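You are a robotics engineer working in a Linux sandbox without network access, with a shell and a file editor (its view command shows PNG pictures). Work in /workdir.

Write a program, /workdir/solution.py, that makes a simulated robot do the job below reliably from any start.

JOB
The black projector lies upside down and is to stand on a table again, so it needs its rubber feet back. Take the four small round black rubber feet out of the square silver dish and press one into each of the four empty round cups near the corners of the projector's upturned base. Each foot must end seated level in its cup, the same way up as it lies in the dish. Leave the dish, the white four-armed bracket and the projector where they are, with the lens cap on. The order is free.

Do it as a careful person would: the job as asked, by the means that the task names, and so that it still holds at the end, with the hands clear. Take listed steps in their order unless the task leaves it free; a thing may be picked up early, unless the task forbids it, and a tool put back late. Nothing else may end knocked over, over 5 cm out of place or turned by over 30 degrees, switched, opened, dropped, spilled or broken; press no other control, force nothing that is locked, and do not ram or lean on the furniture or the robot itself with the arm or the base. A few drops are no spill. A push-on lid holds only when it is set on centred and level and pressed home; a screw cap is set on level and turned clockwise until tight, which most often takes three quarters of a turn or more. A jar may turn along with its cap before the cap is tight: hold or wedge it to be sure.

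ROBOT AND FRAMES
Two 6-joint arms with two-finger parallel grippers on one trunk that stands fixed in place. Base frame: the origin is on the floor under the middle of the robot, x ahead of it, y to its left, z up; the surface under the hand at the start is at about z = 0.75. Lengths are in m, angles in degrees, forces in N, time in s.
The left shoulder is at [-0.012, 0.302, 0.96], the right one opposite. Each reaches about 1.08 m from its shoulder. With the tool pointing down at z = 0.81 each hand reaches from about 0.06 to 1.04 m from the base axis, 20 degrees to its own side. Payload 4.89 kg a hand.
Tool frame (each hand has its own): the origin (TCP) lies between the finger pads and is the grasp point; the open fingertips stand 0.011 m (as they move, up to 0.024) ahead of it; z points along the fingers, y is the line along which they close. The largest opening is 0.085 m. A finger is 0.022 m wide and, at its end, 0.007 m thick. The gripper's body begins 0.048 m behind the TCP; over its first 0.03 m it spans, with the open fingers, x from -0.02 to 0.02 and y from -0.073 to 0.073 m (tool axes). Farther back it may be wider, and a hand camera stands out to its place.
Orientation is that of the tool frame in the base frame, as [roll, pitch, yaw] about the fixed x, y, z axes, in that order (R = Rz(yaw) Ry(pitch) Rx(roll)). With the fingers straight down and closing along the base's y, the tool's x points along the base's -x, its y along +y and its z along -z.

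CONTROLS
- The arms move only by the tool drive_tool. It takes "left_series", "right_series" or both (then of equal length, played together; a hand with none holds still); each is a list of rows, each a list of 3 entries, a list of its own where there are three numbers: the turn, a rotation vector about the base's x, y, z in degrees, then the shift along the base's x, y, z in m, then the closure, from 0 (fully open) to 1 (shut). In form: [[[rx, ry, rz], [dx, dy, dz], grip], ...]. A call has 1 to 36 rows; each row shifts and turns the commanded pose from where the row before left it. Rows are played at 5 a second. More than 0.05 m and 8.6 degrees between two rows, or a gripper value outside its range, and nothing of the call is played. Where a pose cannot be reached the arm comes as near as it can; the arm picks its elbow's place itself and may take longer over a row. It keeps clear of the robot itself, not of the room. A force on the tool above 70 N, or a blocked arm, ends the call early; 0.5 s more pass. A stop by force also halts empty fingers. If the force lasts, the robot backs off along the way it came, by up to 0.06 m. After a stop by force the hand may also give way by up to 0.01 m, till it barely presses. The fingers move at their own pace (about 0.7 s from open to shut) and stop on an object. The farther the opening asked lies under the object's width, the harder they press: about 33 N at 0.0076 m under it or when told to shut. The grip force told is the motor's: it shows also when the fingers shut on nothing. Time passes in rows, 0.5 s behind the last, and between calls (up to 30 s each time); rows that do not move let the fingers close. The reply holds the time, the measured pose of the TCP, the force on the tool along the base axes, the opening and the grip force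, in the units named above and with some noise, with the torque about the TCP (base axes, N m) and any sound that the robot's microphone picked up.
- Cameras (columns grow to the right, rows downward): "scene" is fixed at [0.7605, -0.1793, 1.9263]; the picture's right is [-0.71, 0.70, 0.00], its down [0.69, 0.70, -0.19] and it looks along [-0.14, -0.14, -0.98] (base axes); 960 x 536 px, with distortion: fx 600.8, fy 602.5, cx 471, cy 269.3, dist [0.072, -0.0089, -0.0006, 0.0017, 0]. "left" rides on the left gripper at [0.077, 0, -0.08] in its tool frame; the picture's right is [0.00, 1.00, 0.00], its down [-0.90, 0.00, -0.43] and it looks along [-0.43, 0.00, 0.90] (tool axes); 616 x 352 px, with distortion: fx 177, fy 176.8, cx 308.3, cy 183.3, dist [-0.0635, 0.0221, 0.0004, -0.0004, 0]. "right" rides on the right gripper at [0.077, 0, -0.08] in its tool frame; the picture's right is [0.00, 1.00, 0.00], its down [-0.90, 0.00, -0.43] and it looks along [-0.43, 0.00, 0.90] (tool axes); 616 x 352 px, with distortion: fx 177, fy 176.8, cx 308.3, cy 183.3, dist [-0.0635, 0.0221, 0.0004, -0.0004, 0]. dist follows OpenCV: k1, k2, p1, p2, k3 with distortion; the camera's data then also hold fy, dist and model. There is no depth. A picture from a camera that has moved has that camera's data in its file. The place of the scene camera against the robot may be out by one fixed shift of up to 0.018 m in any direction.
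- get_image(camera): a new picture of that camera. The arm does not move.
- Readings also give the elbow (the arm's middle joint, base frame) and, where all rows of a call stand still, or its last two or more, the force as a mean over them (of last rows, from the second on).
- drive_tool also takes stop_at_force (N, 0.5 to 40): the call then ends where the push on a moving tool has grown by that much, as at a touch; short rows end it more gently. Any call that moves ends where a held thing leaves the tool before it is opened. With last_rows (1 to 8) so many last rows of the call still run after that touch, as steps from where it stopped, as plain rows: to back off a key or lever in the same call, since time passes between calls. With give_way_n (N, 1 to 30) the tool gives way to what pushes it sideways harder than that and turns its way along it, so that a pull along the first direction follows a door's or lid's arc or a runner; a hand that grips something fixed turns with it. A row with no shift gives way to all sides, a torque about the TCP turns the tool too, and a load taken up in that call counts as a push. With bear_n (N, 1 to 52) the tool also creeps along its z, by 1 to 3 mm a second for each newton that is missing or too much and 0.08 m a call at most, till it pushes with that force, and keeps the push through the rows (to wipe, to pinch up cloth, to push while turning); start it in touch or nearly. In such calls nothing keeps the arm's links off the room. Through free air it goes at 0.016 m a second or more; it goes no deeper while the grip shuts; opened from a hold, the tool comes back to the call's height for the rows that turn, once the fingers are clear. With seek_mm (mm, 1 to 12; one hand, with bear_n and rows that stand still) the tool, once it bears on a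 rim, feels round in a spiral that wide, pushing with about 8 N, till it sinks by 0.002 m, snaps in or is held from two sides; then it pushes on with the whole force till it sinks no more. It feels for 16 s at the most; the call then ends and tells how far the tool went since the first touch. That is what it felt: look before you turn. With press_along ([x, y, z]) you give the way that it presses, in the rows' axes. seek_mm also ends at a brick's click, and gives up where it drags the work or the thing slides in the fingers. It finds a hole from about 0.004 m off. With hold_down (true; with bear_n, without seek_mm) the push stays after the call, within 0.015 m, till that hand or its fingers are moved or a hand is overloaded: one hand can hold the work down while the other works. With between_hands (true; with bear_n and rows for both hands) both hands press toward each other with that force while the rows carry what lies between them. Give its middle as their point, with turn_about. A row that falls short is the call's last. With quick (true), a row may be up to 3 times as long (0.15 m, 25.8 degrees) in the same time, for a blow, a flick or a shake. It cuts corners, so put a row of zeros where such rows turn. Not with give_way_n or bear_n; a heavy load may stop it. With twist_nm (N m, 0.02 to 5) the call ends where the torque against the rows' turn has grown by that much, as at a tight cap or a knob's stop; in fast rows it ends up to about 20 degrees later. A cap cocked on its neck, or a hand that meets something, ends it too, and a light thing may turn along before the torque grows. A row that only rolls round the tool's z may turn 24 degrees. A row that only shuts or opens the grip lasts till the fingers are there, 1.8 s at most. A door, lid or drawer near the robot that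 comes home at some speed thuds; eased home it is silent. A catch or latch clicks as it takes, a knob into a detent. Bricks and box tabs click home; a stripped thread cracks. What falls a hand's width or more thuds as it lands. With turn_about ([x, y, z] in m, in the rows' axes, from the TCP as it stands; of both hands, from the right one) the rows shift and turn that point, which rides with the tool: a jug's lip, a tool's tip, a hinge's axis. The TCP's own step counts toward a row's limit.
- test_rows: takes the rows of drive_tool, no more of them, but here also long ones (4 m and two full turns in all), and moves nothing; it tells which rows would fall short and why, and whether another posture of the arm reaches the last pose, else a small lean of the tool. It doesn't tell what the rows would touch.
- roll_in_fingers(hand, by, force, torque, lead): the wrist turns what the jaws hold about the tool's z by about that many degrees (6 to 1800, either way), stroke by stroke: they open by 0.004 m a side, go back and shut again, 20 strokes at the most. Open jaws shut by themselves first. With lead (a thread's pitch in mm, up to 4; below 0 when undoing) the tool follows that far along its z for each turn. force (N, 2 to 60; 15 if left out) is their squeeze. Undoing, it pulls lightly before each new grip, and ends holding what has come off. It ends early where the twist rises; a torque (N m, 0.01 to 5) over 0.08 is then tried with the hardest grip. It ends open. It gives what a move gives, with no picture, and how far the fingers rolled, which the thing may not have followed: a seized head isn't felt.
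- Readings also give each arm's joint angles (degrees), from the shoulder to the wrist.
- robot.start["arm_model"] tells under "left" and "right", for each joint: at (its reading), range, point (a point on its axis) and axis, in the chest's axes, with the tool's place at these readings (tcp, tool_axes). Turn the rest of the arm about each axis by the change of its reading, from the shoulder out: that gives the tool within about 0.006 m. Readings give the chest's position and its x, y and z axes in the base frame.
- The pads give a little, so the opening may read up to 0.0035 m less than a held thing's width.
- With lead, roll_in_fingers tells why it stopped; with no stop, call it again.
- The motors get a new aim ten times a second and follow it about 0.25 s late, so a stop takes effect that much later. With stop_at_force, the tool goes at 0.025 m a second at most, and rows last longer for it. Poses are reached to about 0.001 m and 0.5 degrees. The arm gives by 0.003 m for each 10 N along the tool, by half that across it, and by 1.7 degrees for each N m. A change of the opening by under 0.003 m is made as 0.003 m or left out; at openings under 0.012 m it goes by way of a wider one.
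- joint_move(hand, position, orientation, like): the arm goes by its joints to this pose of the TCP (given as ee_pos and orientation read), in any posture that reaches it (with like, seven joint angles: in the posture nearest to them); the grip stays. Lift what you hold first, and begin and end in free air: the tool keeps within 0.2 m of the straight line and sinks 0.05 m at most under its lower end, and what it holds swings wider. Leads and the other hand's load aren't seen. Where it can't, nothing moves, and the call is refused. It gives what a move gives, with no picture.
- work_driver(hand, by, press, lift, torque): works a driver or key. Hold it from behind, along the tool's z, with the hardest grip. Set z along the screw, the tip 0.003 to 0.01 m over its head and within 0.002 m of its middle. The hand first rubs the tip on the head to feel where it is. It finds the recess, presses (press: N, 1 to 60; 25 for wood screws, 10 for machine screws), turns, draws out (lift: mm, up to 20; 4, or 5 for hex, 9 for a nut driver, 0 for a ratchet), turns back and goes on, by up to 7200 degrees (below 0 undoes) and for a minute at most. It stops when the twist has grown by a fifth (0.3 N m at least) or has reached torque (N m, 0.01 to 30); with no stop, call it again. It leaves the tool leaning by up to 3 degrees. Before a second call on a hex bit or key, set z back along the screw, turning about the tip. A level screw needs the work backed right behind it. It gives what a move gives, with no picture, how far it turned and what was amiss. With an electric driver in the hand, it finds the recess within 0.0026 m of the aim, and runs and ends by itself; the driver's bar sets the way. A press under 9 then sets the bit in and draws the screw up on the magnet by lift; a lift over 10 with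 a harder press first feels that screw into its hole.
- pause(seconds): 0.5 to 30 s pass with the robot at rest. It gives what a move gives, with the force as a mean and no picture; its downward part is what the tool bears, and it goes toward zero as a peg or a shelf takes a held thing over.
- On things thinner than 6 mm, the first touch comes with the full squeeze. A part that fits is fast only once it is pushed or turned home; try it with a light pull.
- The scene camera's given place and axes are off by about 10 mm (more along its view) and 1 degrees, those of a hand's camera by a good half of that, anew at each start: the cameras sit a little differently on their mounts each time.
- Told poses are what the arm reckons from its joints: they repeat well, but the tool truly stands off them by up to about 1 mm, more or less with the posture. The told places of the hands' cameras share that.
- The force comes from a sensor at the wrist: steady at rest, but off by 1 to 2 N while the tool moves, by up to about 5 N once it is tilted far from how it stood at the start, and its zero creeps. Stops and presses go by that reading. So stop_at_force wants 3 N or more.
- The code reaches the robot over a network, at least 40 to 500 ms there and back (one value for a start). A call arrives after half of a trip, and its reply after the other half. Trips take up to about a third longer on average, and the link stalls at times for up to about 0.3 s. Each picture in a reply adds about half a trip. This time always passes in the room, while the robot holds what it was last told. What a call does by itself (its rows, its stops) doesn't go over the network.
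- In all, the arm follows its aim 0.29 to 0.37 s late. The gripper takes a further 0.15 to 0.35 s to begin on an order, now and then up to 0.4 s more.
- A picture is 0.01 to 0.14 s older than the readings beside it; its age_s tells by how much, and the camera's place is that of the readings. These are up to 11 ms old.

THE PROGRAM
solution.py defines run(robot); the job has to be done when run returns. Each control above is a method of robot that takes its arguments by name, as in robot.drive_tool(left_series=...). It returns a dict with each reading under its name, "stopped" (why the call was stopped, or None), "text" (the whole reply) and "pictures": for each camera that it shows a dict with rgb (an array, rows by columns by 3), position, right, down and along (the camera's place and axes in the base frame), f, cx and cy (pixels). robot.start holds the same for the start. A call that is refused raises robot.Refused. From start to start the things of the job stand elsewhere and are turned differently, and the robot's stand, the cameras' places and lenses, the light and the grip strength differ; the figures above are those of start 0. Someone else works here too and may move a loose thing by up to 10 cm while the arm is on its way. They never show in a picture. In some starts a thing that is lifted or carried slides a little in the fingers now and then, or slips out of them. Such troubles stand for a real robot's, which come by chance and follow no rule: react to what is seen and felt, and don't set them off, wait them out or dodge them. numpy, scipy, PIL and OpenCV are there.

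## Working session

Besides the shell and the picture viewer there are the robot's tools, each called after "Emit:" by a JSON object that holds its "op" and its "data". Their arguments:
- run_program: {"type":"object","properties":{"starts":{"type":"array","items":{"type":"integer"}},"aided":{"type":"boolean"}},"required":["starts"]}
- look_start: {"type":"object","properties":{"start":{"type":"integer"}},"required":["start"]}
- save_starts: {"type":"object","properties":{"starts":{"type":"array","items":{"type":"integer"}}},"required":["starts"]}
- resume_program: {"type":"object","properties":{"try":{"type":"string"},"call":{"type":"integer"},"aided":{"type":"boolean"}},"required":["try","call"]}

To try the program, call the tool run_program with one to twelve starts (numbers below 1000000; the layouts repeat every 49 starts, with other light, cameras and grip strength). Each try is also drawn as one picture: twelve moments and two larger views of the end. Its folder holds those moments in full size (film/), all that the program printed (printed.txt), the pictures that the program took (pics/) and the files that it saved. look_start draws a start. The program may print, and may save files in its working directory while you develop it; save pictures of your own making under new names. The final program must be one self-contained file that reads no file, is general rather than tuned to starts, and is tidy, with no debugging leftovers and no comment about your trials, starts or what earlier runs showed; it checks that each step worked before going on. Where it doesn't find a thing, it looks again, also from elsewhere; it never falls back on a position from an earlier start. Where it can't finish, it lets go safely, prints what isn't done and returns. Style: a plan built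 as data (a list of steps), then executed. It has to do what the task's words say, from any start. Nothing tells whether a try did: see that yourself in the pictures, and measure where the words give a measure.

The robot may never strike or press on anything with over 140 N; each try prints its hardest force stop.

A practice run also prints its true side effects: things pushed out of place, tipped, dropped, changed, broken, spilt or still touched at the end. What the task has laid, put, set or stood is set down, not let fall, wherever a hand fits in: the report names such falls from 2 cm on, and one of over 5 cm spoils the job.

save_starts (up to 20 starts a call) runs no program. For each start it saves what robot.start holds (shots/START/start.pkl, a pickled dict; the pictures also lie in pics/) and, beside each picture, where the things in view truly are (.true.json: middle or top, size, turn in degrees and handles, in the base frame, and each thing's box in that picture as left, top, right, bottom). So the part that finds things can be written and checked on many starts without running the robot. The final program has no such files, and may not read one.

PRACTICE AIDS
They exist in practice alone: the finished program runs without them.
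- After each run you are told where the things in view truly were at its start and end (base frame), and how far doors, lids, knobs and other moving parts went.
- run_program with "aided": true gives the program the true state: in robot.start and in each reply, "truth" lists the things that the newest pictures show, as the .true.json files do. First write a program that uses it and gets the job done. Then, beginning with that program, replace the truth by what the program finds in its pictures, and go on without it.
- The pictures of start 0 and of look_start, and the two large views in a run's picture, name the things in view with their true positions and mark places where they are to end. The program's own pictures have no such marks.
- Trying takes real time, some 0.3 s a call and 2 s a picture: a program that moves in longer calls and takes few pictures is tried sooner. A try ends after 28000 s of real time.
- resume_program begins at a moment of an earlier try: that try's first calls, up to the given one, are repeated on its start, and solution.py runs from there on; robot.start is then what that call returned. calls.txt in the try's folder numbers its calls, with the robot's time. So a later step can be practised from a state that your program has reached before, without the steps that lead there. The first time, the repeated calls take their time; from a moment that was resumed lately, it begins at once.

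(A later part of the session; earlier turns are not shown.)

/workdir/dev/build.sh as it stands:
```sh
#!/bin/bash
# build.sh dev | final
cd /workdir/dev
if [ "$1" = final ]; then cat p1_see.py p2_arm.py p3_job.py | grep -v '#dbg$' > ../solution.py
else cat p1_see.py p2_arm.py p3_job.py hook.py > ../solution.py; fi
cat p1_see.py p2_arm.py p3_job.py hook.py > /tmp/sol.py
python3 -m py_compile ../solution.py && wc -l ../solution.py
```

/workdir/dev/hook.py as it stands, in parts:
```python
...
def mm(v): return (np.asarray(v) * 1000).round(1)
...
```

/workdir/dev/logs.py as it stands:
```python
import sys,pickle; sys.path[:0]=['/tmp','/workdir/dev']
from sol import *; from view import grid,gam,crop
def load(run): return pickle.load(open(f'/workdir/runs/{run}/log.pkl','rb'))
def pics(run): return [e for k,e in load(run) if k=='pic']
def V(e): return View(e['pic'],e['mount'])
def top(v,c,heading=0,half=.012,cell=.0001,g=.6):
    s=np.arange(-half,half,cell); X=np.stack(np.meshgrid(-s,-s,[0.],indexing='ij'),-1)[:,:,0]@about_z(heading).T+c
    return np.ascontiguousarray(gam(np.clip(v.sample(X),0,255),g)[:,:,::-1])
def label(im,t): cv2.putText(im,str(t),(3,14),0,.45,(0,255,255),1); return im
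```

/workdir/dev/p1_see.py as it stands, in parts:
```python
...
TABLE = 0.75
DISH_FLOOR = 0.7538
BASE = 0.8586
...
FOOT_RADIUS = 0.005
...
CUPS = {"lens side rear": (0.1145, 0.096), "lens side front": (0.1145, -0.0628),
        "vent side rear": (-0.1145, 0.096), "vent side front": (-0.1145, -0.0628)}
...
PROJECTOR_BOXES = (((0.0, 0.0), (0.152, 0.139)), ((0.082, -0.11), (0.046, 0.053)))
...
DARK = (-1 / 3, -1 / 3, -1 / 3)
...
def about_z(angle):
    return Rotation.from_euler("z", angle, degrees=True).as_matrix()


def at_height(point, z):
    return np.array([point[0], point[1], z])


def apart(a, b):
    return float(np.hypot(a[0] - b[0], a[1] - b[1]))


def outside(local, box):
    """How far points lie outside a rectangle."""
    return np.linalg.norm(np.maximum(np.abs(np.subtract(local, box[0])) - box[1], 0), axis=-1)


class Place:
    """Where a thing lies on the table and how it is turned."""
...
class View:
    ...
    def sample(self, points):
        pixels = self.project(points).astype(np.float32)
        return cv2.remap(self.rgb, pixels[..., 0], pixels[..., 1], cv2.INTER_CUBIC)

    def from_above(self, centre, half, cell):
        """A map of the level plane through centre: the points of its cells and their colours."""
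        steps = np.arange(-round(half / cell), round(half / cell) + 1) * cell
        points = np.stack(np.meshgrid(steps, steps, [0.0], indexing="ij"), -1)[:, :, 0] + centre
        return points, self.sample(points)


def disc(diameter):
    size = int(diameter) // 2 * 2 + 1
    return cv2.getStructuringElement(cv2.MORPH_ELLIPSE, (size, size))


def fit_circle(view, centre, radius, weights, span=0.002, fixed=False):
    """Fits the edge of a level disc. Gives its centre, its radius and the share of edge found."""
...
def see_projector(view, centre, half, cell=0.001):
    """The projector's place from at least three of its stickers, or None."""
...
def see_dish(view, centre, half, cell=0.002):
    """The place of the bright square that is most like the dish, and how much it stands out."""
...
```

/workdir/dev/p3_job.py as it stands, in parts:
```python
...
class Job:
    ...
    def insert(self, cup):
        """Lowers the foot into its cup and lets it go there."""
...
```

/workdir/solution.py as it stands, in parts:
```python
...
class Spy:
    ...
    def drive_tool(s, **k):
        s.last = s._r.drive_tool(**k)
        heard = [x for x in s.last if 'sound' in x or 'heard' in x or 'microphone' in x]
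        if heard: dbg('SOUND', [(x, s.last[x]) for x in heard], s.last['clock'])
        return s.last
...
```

View /tmp/o.png

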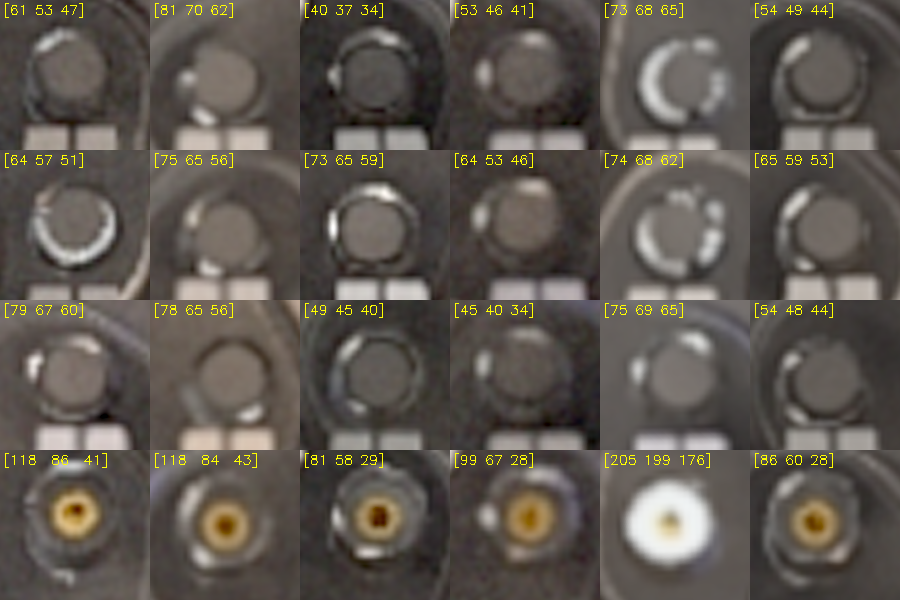

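```bash
cd /workdir; cp dev/p3_job.py dev/p3_v2.py; cp dev/p1_see.py dev/p1_v2.py; cp dev/p2_arm.py dev/p2_v2.py
cat >> dev/p1_see.py <<'E'


def roundness(view, centre, half, cell):
    """For each point of a level plane, how well a foot's outline fits round it, be it light or dark."""
    points, colours = view.from_above(centre, half + 0.008, cell)
    light = cv2.GaussianBlur(np.log(np.clip(colours, 0, 255) + 20), (0, 0), 0.0005 / cell)
    along, across = np.gradient(light, cell / 0.001, axis=(0, 1))
    steep = (along ** 2 + across ** 2).mean(2)
    way = ((along + 1j * across) ** 2).mean(2) / (steep + 0.015 ** 2)
    steps = np.arange(-round(0.0075 / cell), round(0.0075 / cell) + 1) * cell
    offsets = steps[:, None] + 1j * steps
    ring, inner = (np.exp(-0.5 * ((np.abs(offsets) - radius) / 0.0006) ** 2) for radius in (FOOT_RADIUS, 0.002))
    ring, inner = ring / ring.sum(), inner / inner.sum()
    rays = ring * np.exp(2j * np.angle(offsets))
    fit = cv2.filter2D(way.real, -1, rays.real) + cv2.filter2D(way.imag, -1, rays.imag)
    plain = cv2.filter2D(steep, -1, inner) < cv2.filter2D(steep, -1, ring)
    rim = round(0.008 / cell)
    return points[rim:-rim, rim:-rim], (fit * plain)[rim:-rim, rim:-rim]
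E
ls runs | grep -E "^01[1-4]"; ls runs/011_start8 runs/012*; dev/build.sh dev; cat > /tmp/a.py <<'E'
import sys,glob,os; sys.path.insert(0,'/workdir/dev')
from logs import *
for d in sorted(glob.glob('/workdir/runs/01[1-5]*')):
    if not os.path.exists(d+'/log.pkl'): continue
    P=pics(os.path.basename(d))
    for i,e in enumerate(P):
        if e['cam']=='scene' or not e['truth']: continue
        cups=[np.array(t['top']) for t in e['truth'] if 'foot cup' in t['name']]
        for t in e['truth']:
            if 'rubber' not in t['name']: continue
            c=np.array(t['centre'])
            if (abs(c[2]-.756)<.001 and t['tilt']<10) or any(apart(c,k)<.004 for k in cups) or np.linalg.norm(c-e['point'])<.008: continue
            v=V(e); dist=np.linalg.norm(v.position-c)
            if dist>.26: continue
            pts,s=roundness(v,c+[0,0,.0025],.006,.0004); k=np.unravel_index(s.argmax(),s.shape)
            print(os.path.basename(d),i,e['where'][1],c,t['tilt'],'d%.2f'%dist,'s%.2f'%s.max(),mm(pts[k]-c)[:2], v.sample([[pts[k]]])[0,0].round())
E
python3 /tmp/a.py
```

```text
011_start16
011_start24
011_start8
012_start16
013_start16
014_start8
runs/011_start8:
calls.txt
film
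film.png
log.pkl
pics
printed.txt
solution.py

runs/012_start16:
calls.txt
film
film.png
log.pkl
pics
printed.txt
solution.py
831 ../solution.py
011_start16 23 run [ 0.599 -0.193  0.851] 142 d0.21 s0.23 [5.2 2.8] [60. 54. 49.]
011_start16 25 run [ 0.599 -0.193  0.851] 142 d0.24 s0.16 [ 4.  -2.4] [58. 50. 46.]
011_start16 27 look_from_near [ 0.599 -0.193  0.851] 142 d0.20 s0.00 [-6. -6.] [0. 0. 0.]
011_start16 28 look_from_near [ 0.599 -0.193  0.851] 142 d0.16 s0.00 [-6. -6.] [0. 0. 0.]
011_start16 29 fetch [ 0.599 -0.193  0.851] 142 d0.13 s0.00 [-6. -6.] [0. 0. 0.]
011_start16 34 look_from_near [ 0.578 -0.085  0.758] 15 d0.18 s0.79 [-0.4  0. ] [123. 112. 108.]
011_start16 34 look_from_near [ 0.599 -0.193  0.851] 142 d0.20 s0.00 [-6. -6.] [0. 0. 0.]
011_start16 35 look_from_near [ 0.578 -0.085  0.758] 15 d0.17 s0.65 [-0.4  0.4] [120. 109. 102.]
011_start16 36 fetch [ 0.578 -0.085  0.758] 15 d0.16 s0.68 [0. 0.] [108.  98.  92.]
011_start16 38 insert [ 0.599 -0.193  0.851] 142 d0.20 s0.67 [-0.4  0.4] [244. 232. 217.]
011_start16 39 insert [ 0.599 -0.193  0.851] 142 d0.18 s0.72 [0. 0.] [245. 232. 217.]
011_start16 40 insert [ 0.599 -0.193  0.851] 142 d0.20 s0.60 [0. 0.] [256. 254. 242.]
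011_start16 41 press [ 0.599 -0.193  0.851] 142 d0.19 s0.59 [-0.4  0. ] [252. 241. 227.]
011_start16 42 press [ 0.599 -0.193  0.851] 143 d0.19 s0.71 [-0.4  0. ] [249. 234. 218.]
011_start16 44 look_from_near [ 0.578 -0.085  0.758] 15 d0.18 s0.74 [-0.4  0. ] [111. 101.  97.]
011_start16 44 look_from_near [ 0.599 -0.193  0.851] 143 d0.20 s0.00 [-6. -6.] [0. 0. 0.]
011_start16 45 look_from_near [ 0.578 -0.085  0.758] 15 d0.15 s0.77 [-1.2  0. ] [98. 88. 84.]
011_start16 46 fetch [ 0.578 -0.085  0.758] 15 d0.15 s0.48 [-0.4 -0.4] [77. 68. 66.]
011_start16 46 fetch [ 0.599 -0.193  0.851] 143 d0.14 s0.00 [-6. -6.] [0. 0. 0.]
011_start8 34 run [ 0.892 -0.048  0.862] 0 d0.16 s0.86 [ 0.  -0.8] [29. 27. 25.]
011_start8 42 insert [ 0.892 -0.048  0.862] 0 d0.23 s0.97 [-0.4 -0.4] [71. 65. 60.]
011_start8 43 insert [ 0.892 -0.048  0.862] 0 d0.23 s0.95 [-0.4 -0.8] [64. 59. 55.]
011_start8 44 insert [ 0.892 -0.048  0.862] 0 d0.22 s0.97 [-0.4 -0.4] [66. 61. 56.]
011_start8 45 press [ 0.892 -0.048  0.862] 0 d0.22 s0.97 [ 0.  -0.4] [64. 58. 53.]
011_start8 46 press [ 0.892 -0.048  0.862] 0 d0.22 s0.96 [-0.4 -0.4] [61. 56. 51.]
013_start16 0 say [ 0.678 -0.136  0.753] 0 d0.18 s0.76 [0. 2.] [57. 54. 49.]
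013_start16 1 say [ 0.678 -0.136  0.753] 0 d0.20 s0.71 [0. 2.] [66. 60. 57.]
013_start16 2 say [ 0.678 -0.136  0.753] 0 d0.22 s0.71 [0. 2.] [70. 64. 59.]
013_start16 3 say [ 0.678 -0.136  0.753] 0 d0.24 s0.68 [-0.4  2.4] [65. 60. 57.]
014_start8 13 say [ 0.719 -0.052  0.847] 174 d0.19 s0.30 [ 1.2 -3.2] [92. 79. 69.]
015_start0 49 run [ 0.718 -0.307  0.862] 0 d0.17 s0.43 [0.8 0.4] [70. 58. 52.]
015_start0 50 run [ 0.718 -0.307  0.862] 0 d0.19 s0.83 [0.8 0.4] [75. 63. 56.]
015_start0 51 run [ 0.718 -0.307  0.862] 0 d0.22 s0.80 [0.8 0.4] [71. 59. 53.]
015_start0 54 find_projector [ 0.718 -0.307  0.862] 0 d0.23 s0.00 [-6. -6.] [0. 0. 0.]
015_start0 55 sight_cup [ 0.718 -0.307  0.862] 0 d0.16 s0.37 [3.2 4.4] [173. 157. 162.]
015_start0 56 sight_cup [ 0.718 -0.307  0.862] 0 d0.17 s0.39 [-2.8  5.6] [61. 58. 58.]
015_start0 57 sight_cup [ 0.718 -0.307  0.862] 0 d0.16 s0.47 [5.2 1.6] [159. 145. 143.]
015_start0 60 look_from_near [ 0.718 -0.307  0.862] 0 d0.25 s0.00 [-6. -6.] [0. 0. 0.]
015_start0 63 sight_cup [ 0.718 -0.307  0.862] 0 d0.16 s0.53 [0.8 1.2] [46. 38. 36.]
015_start0 64 press [ 0.718 -0.307  0.862] 0 d0.17 s0.65 [0.4 0.8] [38. 35. 29.]
015_start0 65 press [ 0.718 -0.307  0.862] 0 d0.16 s0.47 [3.6 1.6] [187. 173. 173.]
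```

```bash
cd /workdir; cat >> dev/p1_see.py <<'E'


def see_loose_feet(views, centre, half, projector, cell=0.0005):
    """Discs of a foot's size on which two views agree, the clearest first: their scores and centres."""
    found = []
    for z in LOOSE_HEIGHTS:
        (points, first), (_, second) = (roundness(view, at_height(centre, z), half, cell) for view in views)
        score = (first + second + np.minimum(first, second)) / 3
        local = projector.local(points)
        beside = np.min([outside(local, box) for box in PROJECTOR_BOXES], 0)
        score *= beside < 0.01 if z > DISH_FLOOR + 0.02 else beside > 0
        peaks = (score == cv2.dilate(score, disc(0.008 / cell))) & (score > 0.35)
        found += zip(score[peaks], points[peaks])
    feet = []
    for score, point in sorted(found, key=lambda pair: -pair[0]):
        if all(apart(point, other) > 0.008 for _, other in feet):
            feet.append((score, point))
    return feet
E
sed -i 's/^LENS_HUMP = .*/&\nTILT_FOOT = (0.015, -0.096)\n# Heights at which the outline of a loose foot may be: on the table, on the housing, on the base and on a cup.\nLOOSE_HEIGHTS = np.concatenate([np.arange(0.752, 0.761, 0.002), np.arange(0.846, 0.875, 0.002)])/' dev/p1_see.py
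dev/build.sh dev; cat > /tmp/a.py <<'E'
import sys,glob,os,json,time; sys.path.insert(0,'/workdir/dev')
from logs import *
L=[]
for s in range(0,40,5):
    T={t['name']:t for t in json.load(open(f'/workdir/shots/{s}/pics/000_scene.true.json'))}
    if 'tilt foot' in T: L.append(mm(Place(T['projector']['centre'],T['projector']['yaw']).local(T['tilt foot']['centre'])))
print(np.array(L).T)
for s in range(6):
    P=pics(f'015_start{s}'); T={t['name']:t for t in P[0]['truth']}; pr=Place(T['projector']['centre'],T['projector']['yaw'])
    for i,e in enumerate(P):
        if e['where'][1:3]==['sight_cup','measure'] and P[i-1]['where'][1]!='sight_cup':
            t0=time.time(); c=e['point']+.08*about_z(e['heading'])[:,0]
            F=see_loose_feet([V(P[i+1]),V(P[i+2])],c,.07,pr)
            F=[(sc,p) for sc,p in F if min(apart(pr.local(p),k) for k in list(CUPS.values())+[TILT_FOOT])>.009]
            print(s,i,'%.1fs'%(time.time()-t0),[('%.2f'%sc,mm(pr.local(p)).round().tolist(),round(p[2],3)) for sc,p in F[:3]])
E
python3 /tmp/a.py
```

```text
852 ../solution.pyTraceback (most recent call last):
  File "/tmp/a.py", line 5, in <module>
    T={t['name']:t for t in json.load(open(f'/workdir/shots/{s}/pics/000_scene.true.json'))}
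       ~^^^^^^^^
TypeError: string indices must be integers, not 'str'
```

```bash
cd /workdir; sed -i "s/true.json'))}/true.json'))['things']}/" /tmp/a.py; python3 /tmp/a.py
```

```text
[[ 15.2  16.8  15.7  17.1  16.2  15.2]
 [-95.6 -96.3 -95.8 -96.2 -96.2 -95.9]]
0 19 1.9s [('0.88', [93.0, 103.0], np.float64(0.864)), ('0.48', [161.0, 90.0], np.float64(0.752)), ('0.39', [89.0, 201.0], np.float64(0.758))]
0 30 1.8s [('0.46', [161.0, -70.0], np.float64(0.752)), ('0.43', [84.0, -71.0], np.float64(0.858)), ('0.39', [162.0, -26.0], np.float64(0.752))]
0 41 1.8s [('0.43', [-95.0, 102.0], np.float64(0.862)), ('0.41', [-167.0, 56.0], np.float64(0.754)), ('0.38', [-178.0, 152.0], np.float64(0.758))]
0 55 1.8s [('0.43', [-99.0, -53.0], np.float64(0.848)), ('0.37', [-82.0, -52.0], np.float64(0.874))]
1 11 1.7s [('0.38', [92.0, 103.0], np.float64(0.86)), ('0.37', [169.0, 49.0], np.float64(0.752)), ('0.35', [120.0, 21.0], np.float64(0.87))]
1 23 1.7s [('0.59', [76.0, -120.0], np.float64(0.852)), ('0.50', [78.0, -112.0], np.float64(0.868)), ('0.45', [109.0, -87.0], np.float64(0.854))]
1 35 2.0s [('0.45', [-170.0, 54.0], np.float64(0.752)), ('0.41', [-144.0, 48.0], np.float64(0.848)), ('0.39', [-137.0, 87.0], np.float64(0.852))]
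1 47 1.8s [('0.43', [-158.0, -100.0], np.float64(0.76)), ('0.37', [-139.0, -67.0], np.float64(0.846)), ('0.37', [-166.0, -90.0], np.float64(0.76))]
2 18 1.8s [('0.90', [94.0, 102.0], np.float64(0.862)), ('0.39', [122.0, 72.0], np.float64(0.856)), ('0.39', [157.0, 138.0], np.float64(0.866))]
2 29 2.1s [('0.42', [88.0, -101.0], np.float64(0.874)), ('0.42', [50.0, -87.0], np.float64(0.846)), ('0.40', [123.0, -86.0], np.float64(0.854))]
2 40 1.8s [('0.35', [-72.0, 93.0], np.float64(0.846))]
2 51 1.8s [('0.50', [-24.0, -74.0], np.float64(0.874)), ('0.45', [-25.0, 16.0], np.float64(0.862)), ('0.39', [-143.0, 13.0], np.float64(0.846))]
3 10 1.7s [('0.93', [93.0, 103.0], np.float64(0.862)), ('0.42', [122.0, 74.0], np.float64(0.864)), ('0.39', [163.0, 182.0], np.float64(0.76))]
3 21 2.0s [('0.46', [157.0, -69.0], np.float64(0.76)), ('0.43', [87.0, -100.0], np.float64(0.874)), ('0.42', [50.0, -87.0], np.float64(0.848))]
3 32 2.1s [('0.36', [-121.0, 61.0], np.float64(0.848))]
3 43 2.0s [('0.48', [-160.0, -76.0], np.float64(0.76)), ('0.37', [-142.0, 12.0], np.float64(0.85))]
4 10 1.8s [('0.81', [91.0, 104.0], np.float64(0.858)), ('0.40', [102.0, 130.0], np.float64(0.874)), ('0.38', [57.0, 80.0], np.float64(0.868))]
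4 22 2.0s [('0.57', [82.0, -73.0], np.float64(0.852)), ('0.52', [75.0, -138.0], np.float64(0.862)), ('0.50', [136.0, -86.0], np.float64(0.846))]
4 34 1.8s [('0.41', [-102.0, 23.0], np.float64(0.87)), ('0.40', [-93.0, 99.0], np.float64(0.86)), ('0.39', [-103.0, 15.0], np.float64(0.856))]
4 46 1.8s [('0.44', [-156.0, -101.0], np.float64(0.754)), ('0.38', [-119.0, -22.0], np.float64(0.864)), ('0.37', [-96.0, -48.0], np.float64(0.862))]
5 11 1.8s [('0.75', [92.0, 102.0], np.float64(0.868)), ('0.35', [105.0, 108.0], np.float64(0.858)), ('0.35', [141.0, 67.0], np.float64(0.846))]
5 22 1.8s [('0.41', [175.0, -80.0], np.float64(0.752)), ('0.40', [163.0, -71.0], np.float64(0.756)), ('0.40', [83.0, -58.0], np.float64(0.846))]
5 33 1.8s [('0.38', [-157.0, 67.0], np.float64(0.846)), ('0.37', [-168.0, 66.0], np.float64(0.752))]
5 44 1.7s [('0.49', [-93.0, -12.0], np.float64(0.872)), ('0.42', [-102.0, 14.0], np.float64(0.862)), ('0.42', [-88.0, -4.0], np.float64(0.856))]
```

```bash
cd /workdir; cat > /tmp/a.py <<'E'
import sys,glob,os,json,time; sys.path.insert(0,'/workdir/dev')
from logs import *
for r in ['011_start8','011_start16','011_start24']+[f'015_start{s}' for s in range(6)]:
    A=[];B=[]
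    for e in pics(r):
        if e['cam']=='scene' or not e['mount'].any() or e['where'][1]!='look_from_near': continue
        for t in e['truth']:
            if 'rubber' in t['name'] and abs(t['centre'][2]-.756)<.001 and t['tilt']<5:
                v=V(e); c,rad,sh=fit_circle(v,t['centre'],.005,DARK)
                if sh<.8: continue
                A.append(v.sample([[c]]).mean()); B.append(np.median(v.sample([[c+about_z(a)@[.011,0,-.002] for a in range(0,360,30)]]).mean(2)))
    print(r,np.percentile(A,[0,50,100]).round(),np.percentile(B,[0,50,100]).round())
E
python3 /tmp/a.py
cat >> dev/p1_see.py <<'E'


def see_changes(before, after, centre, half, cell=0.0015):
    """Small spots of a level plane that differ between two views: their strengths and middles."""
    (points, old), (_, new) = (view.from_above(centre, half, cell) for view in (before, after))
    old, new = (cv2.GaussianBlur(np.log(np.clip(colours, 0, 255) + 20), (0, 0), 0.002 / cell) for colours in (old, new))
    change = np.maximum(new - cv2.dilate(old, disc(3)), cv2.erode(old, disc(3)) - new).mean(2)
    change = cv2.morphologyEx(np.maximum(change, 0), cv2.MORPH_TOPHAT, disc(0.02 / cell))
    peaks = (change == cv2.dilate(change, disc(0.03 / cell))) & (change > 0.04)
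    return list(zip(change[peaks], points[peaks]))
E
dev/build.sh dev; cat > /tmp/b.py <<'E'
import sys,glob,os,json,time; sys.path.insert(0,'/workdir/dev')
from logs import *
for r in [f'015_start{s}' for s in range(6)]:
    S=[V(e) for e in pics(r) if e['cam']=='scene']
    pr=see_projector(S[-1],(.75,0),.65,.0015); d,_=see_dish(S[-1],(.6,0),.42)
    F=see_changes(S[0],S[-1],pr.point((0,0),BASE+.004),.2)
    F=[(s,p) for s,p in F if min(outside(pr.local(p),b) for b in PROJECTOR_BOXES)==0]
    G=see_changes(S[0],S[-1],np.array([.7,0,TABLE+.004]),.55)
    G=[(s,p) for s,p in G if min(outside(pr.local(p),b) for b in PROJECTOR_BOXES)>0 and abs(d.local(p)).max()>.06]
    print(r,[('%.2f'%s,mm(pr.local(p)).round().astype(int).tolist()) for s,p in sorted(F,key=lambda o:-o[0])[:6]],'\n    table',len(G),[('%.2f'%s,p[:2].round(2).tolist()) for s,p in sorted(G,key=lambda o:-o[0])[:5]])
E
python3 /tmp/b.py
```

```text
011_start8 [51. 57. 71.] [185. 202. 224.]
011_start16 [ 72. 109. 148.] [223. 252. 255.]
011_start24 [43. 55. 68.] [192. 238. 252.]
015_start0 [ 59.  90. 112.] [222. 236. 255.]
015_start1 [100. 122. 137.] [240. 253. 254.]
015_start2 [ 66.  93. 132.] [234. 253. 255.]
015_start3 [37. 58. 74.] [124. 200. 250.]
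015_start4 [ 54.  91. 114.] [209. 235. 240.]
015_start5 [ 62. 108. 125.] [180. 255. 255.]
862 ../solution.py
015_start0 [('1.06', [112, -59]), ('0.71', [-112, -61]), ('0.45', [112, 96]), ('0.16', [-87, -38]), ('0.14', [-6, 25]), ('0.10', [21, 12])] 
    table 6 [('0.07', [0.49, -0.26]), ('0.05', [0.49, -0.39]), ('0.04', [0.79, -0.28]), ('0.04', [0.5, -0.45]), ('0.04', [0.8, -0.36])]
015_start1 [('0.22', [-113, 95]), ('0.22', [113, 96]), ('0.19', [115, -65]), ('0.17', [-112, -61]), ('0.15', [5, 18]), ('0.14', [-12, 23])] 
    table 941 [('0.14', [0.22, 0.02]), ('0.12', [0.19, -0.02]), ('0.11', [0.17, 0.23]), ('0.10', [0.44, -0.45]), ('0.10', [0.26, -0.22])]
015_start2 [('0.31', [113, 96]), ('0.27', [113, -60]), ('0.24', [-112, 96]), ('0.21', [-113, -59]), ('0.16', [-7, 27]), ('0.14', [14, 34])] 
    table 495 [('0.12', [0.28, -0.18]), ('0.12', [0.31, -0.2]), ('0.10', [0.28, -0.42]), ('0.10', [0.19, -0.17]), ('0.10', [1.22, 0.2])]
015_start3 [('0.88', [114, -60]), ('0.79', [-113, -60]), ('0.27', [113, 96]), ('0.26', [-114, 96]), ('0.13', [2, 38]), ('0.12', [25, 19])] 
    table 40 [('0.11', [0.98, -0.1]), ('0.08', [0.99, -0.18]), ('0.06', [0.98, -0.14]), ('0.06', [0.33, -0.18]), ('0.06', [0.29, -0.04])]
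015_start4 [('1.31', [-115, 97]), ('1.18', [116, 96]), ('0.70', [115, -63]), ('0.66', [-115, -62]), ('0.15', [3, 35]), ('0.13', [-18, 30])] 
    table 612 [('1.22', [0.46, -0.45]), ('0.75', [0.41, -0.29]), ('0.24', [0.26, -0.16]), ('0.19', [0.17, -0.17]), ('0.19', [0.25, -0.18])]
015_start5 [('0.53', [114, -61]), ('0.17', [8, 20]), ('0.16', [21, 30]), ('0.14', [113, 96]), ('0.14', [-107, -66]), ('0.13', [-22, 44])] 
    table 973 [('0.21', [0.25, -0.2]), ('0.19', [0.23, -0.07]), ('0.19', [0.26, -0.06]), ('0.17', [0.22, -0.07]), ('0.17', [0.17, -0.04])]
```

```bash
cd /workdir; cat dev/p1_see.py dev/p2_arm.py > solution.py; cat >> solution.py <<'E'
def dbg(*a): print(*a)
def mm(v): return (np.asarray(v)*1000).round(1)
def run(robot):
    r=robot.start; print(r['right_ee_pos'])
    r=robot.drive_tool(right_series=[[[0,0,0],[0.04,0,0],0.5]]*20); print(r['right_ee_pos'], r['stopped'], r['text'][:420])
    r=robot.drive_tool(right_series=[[[0,0,0],[-0.03,0,0],0.5]]*2+[[[0,0,0],[0,0,0],.5]]); print(r['right_ee_pos'], r['stopped'], r['text'][:300])
    r=robot.drive_tool(right_series=[[[0,0,0],[-0.04,0.01,-0.01],0.5]]*24); print(r['right_ee_pos'], r['stopped'], r['text'][:420])
    r=robot.drive_tool(right_series=[[[0,0,0],[0.03,0,0],0.5]]*2+[[[0,0,0],[0,0,0],.5]]); print(r['right_ee_pos'], r['stopped'], r['text'][:300])
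E
```

```text
(no output)
```

Emit:
{"op": "run_program", "data": {"starts": [0], "aided": true}}

```text
start 0: the program ran to its end; ended at 12 s after 4 calls; force stops 0; side effects: none; picture: runs/016_start0/film.png
truly, at the start (base frame, m): rubber foot middle [0.548, -0.118, 0.756], turned -90.0 degrees; lens side rear foot cup top [0.538, -0.472, 0.865], turned -171.0 degrees; rubber foot middle [0.512, -0.118, 0.756], turned -90.0 degrees; lens side front foot cup top [0.514, -0.315, 0.865], turned -171.0 degrees; rubber foot middle [0.548, -0.082, 0.756], turned -90.0 degrees; vent side rear foot cup top [0.764, -0.437, 0.865], turned -171.0 degrees; rubber foot middle [0.512, -0.082, 0.756], turned -90.0 degrees; vent side front foot cup top [0.74, -0.28, 0.865], turned -171.0 degrees; screw dish middle [0.53, -0.1, 0.756], turned -90.0 degrees; projector middle [0.636, -0.359, 0.81], turned -171.0 degrees; lens cap middle [0.532, -0.218, 0.822], turned -171.0 degrees; ceiling bracket middle [1.156, -0.34, 0.775], turned -90.0 degrees; tilt foot middle [0.606, -0.267, 0.857], turned -171.0 degrees; focus ring middle [0.533, -0.228, 0.822], turned to 20.0 degrees (shut 0.0, open 120.0)
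truly, at the end (base frame, m): rubber foot middle [0.548, -0.118, 0.756], turned -90.0 degrees; lens side rear foot cup top [0.538, -0.472, 0.865], turned -171.0 degrees; rubber foot middle [0.512, -0.118, 0.756], turned -90.0 degrees; lens side front foot cup top [0.514, -0.315, 0.865], turned -171.0 degrees; rubber foot middle [0.548, -0.082, 0.756], turned -90.0 degrees; vent side rear foot cup top [0.764, -0.437, 0.865], turned -171.0 degrees; rubber foot middle [0.512, -0.082, 0.756], turned -90.0 degrees; vent side front foot cup top [0.74, -0.28, 0.865], turned -171.0 degrees; screw dish middle [0.53, -0.1, 0.756], turned -90.0 degrees; projector middle [0.636, -0.359, 0.81], turned -171.0 degrees; lens cap middle [0.532, -0.218, 0.822], turned -171.0 degrees; ceiling bracket middle [1.156, -0.34, 0.775], turned -90.0 degrees; focus ring middle [0.533, -0.228, 0.822], turned to 20.0 degrees (shut 0.0, open 120.0); tilt foot middle [0.606, -0.267, 0.857], turned -171.0 degrees
truly, parts that move: focus ring turns from 0 (shut) to 120 (open) degrees: 20 at the start, 20 to 20 on the way, 20 at the end
[0.4647, -0.476, 1.172]
[0.8493, -0.4766, 1.1721] None clock: 3.6
left_ee_pos: [0.4741, 0.0102, 1.1782]
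left_orientation: [-179.9, 0.0, 180.0]
left_ft_force: [-0.3, -0.5, -0.3]
left_ft_torque: [0.05, -0.05, 0.0]
left_width: 0.0851
left_gripper_force: 0.2
left_joint angles: [31.4, 10.4, 0.0, 73.4, 83.9, 89.9, 31.4]
left_elbow: [0.1221, 0.374, 1.3781]
right_ee_pos: [0.8493, -0.4766, 1.1721]
right_orientation: [180.0, 0.1, -179.9]
right_ft_force: [0.5, 0.1, -1.1]
right_ft_t
[0.791, -0.4759, 1.1722] None clock: 5.9
left_ee_pos: [0.4741, 0.0102, 1.1782]
left_orientation: [-179.9, 0.0, 180.0]
left_ft_force: [-0.4, -0.9, -0.3]
left_ft_torque: [0.1, -0.04, 0.02]
left_width: 0.0851
left_gripper_force: 0.0
left_joint angles: [31.4, 10.4, 0.0, 73.4, 83.9, 89.9, 31.4]
left_elbow: [0.1221, 0.374, 1.3781]
rig
[0.1965, -0.327, 1.0232] None clock: 9.6
left_ee_pos: [0.474, 0.0103, 1.1782]
left_orientation: [-179.9, 0.0, 180.0]
left_ft_force: [-0.3, -0.7, -0.3]
left_ft_torque: [0.1, -0.04, 0.01]
left_width: 0.0851
left_gripper_force: 0.1
left_joint angles: [31.4, 10.4, 0.0, 73.4, 83.8, 89.9, 31.4]
left_elbow: [0.1221, 0.374, 1.3781]
right_ee_pos: [0.1965, -0.327, 1.0232]
right_orientation: [-179.9, 0.4, -179.9]
right_ft_force: [1.3, -0.6, -0.5]
right_ft_t
[0.2562, -0.3277, 1.0236] None clock: 11.8
left_ee_pos: [0.4741, 0.0102, 1.1782]
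left_orientation: [-179.9, 0.0, 180.0]
left_ft_force: [-0.1, -0.9, -0.7]
left_ft_torque: [0.12, 0.0, 0.01]
left_width: 0.0851
left_gripper_force: 0.2
left_joint angles: [31.4, 10.4, 0.0, 73.4, 83.9, 89.9, 31.4]
left_elbow: [0.1221, 0.374, 1.3781]
rig
```

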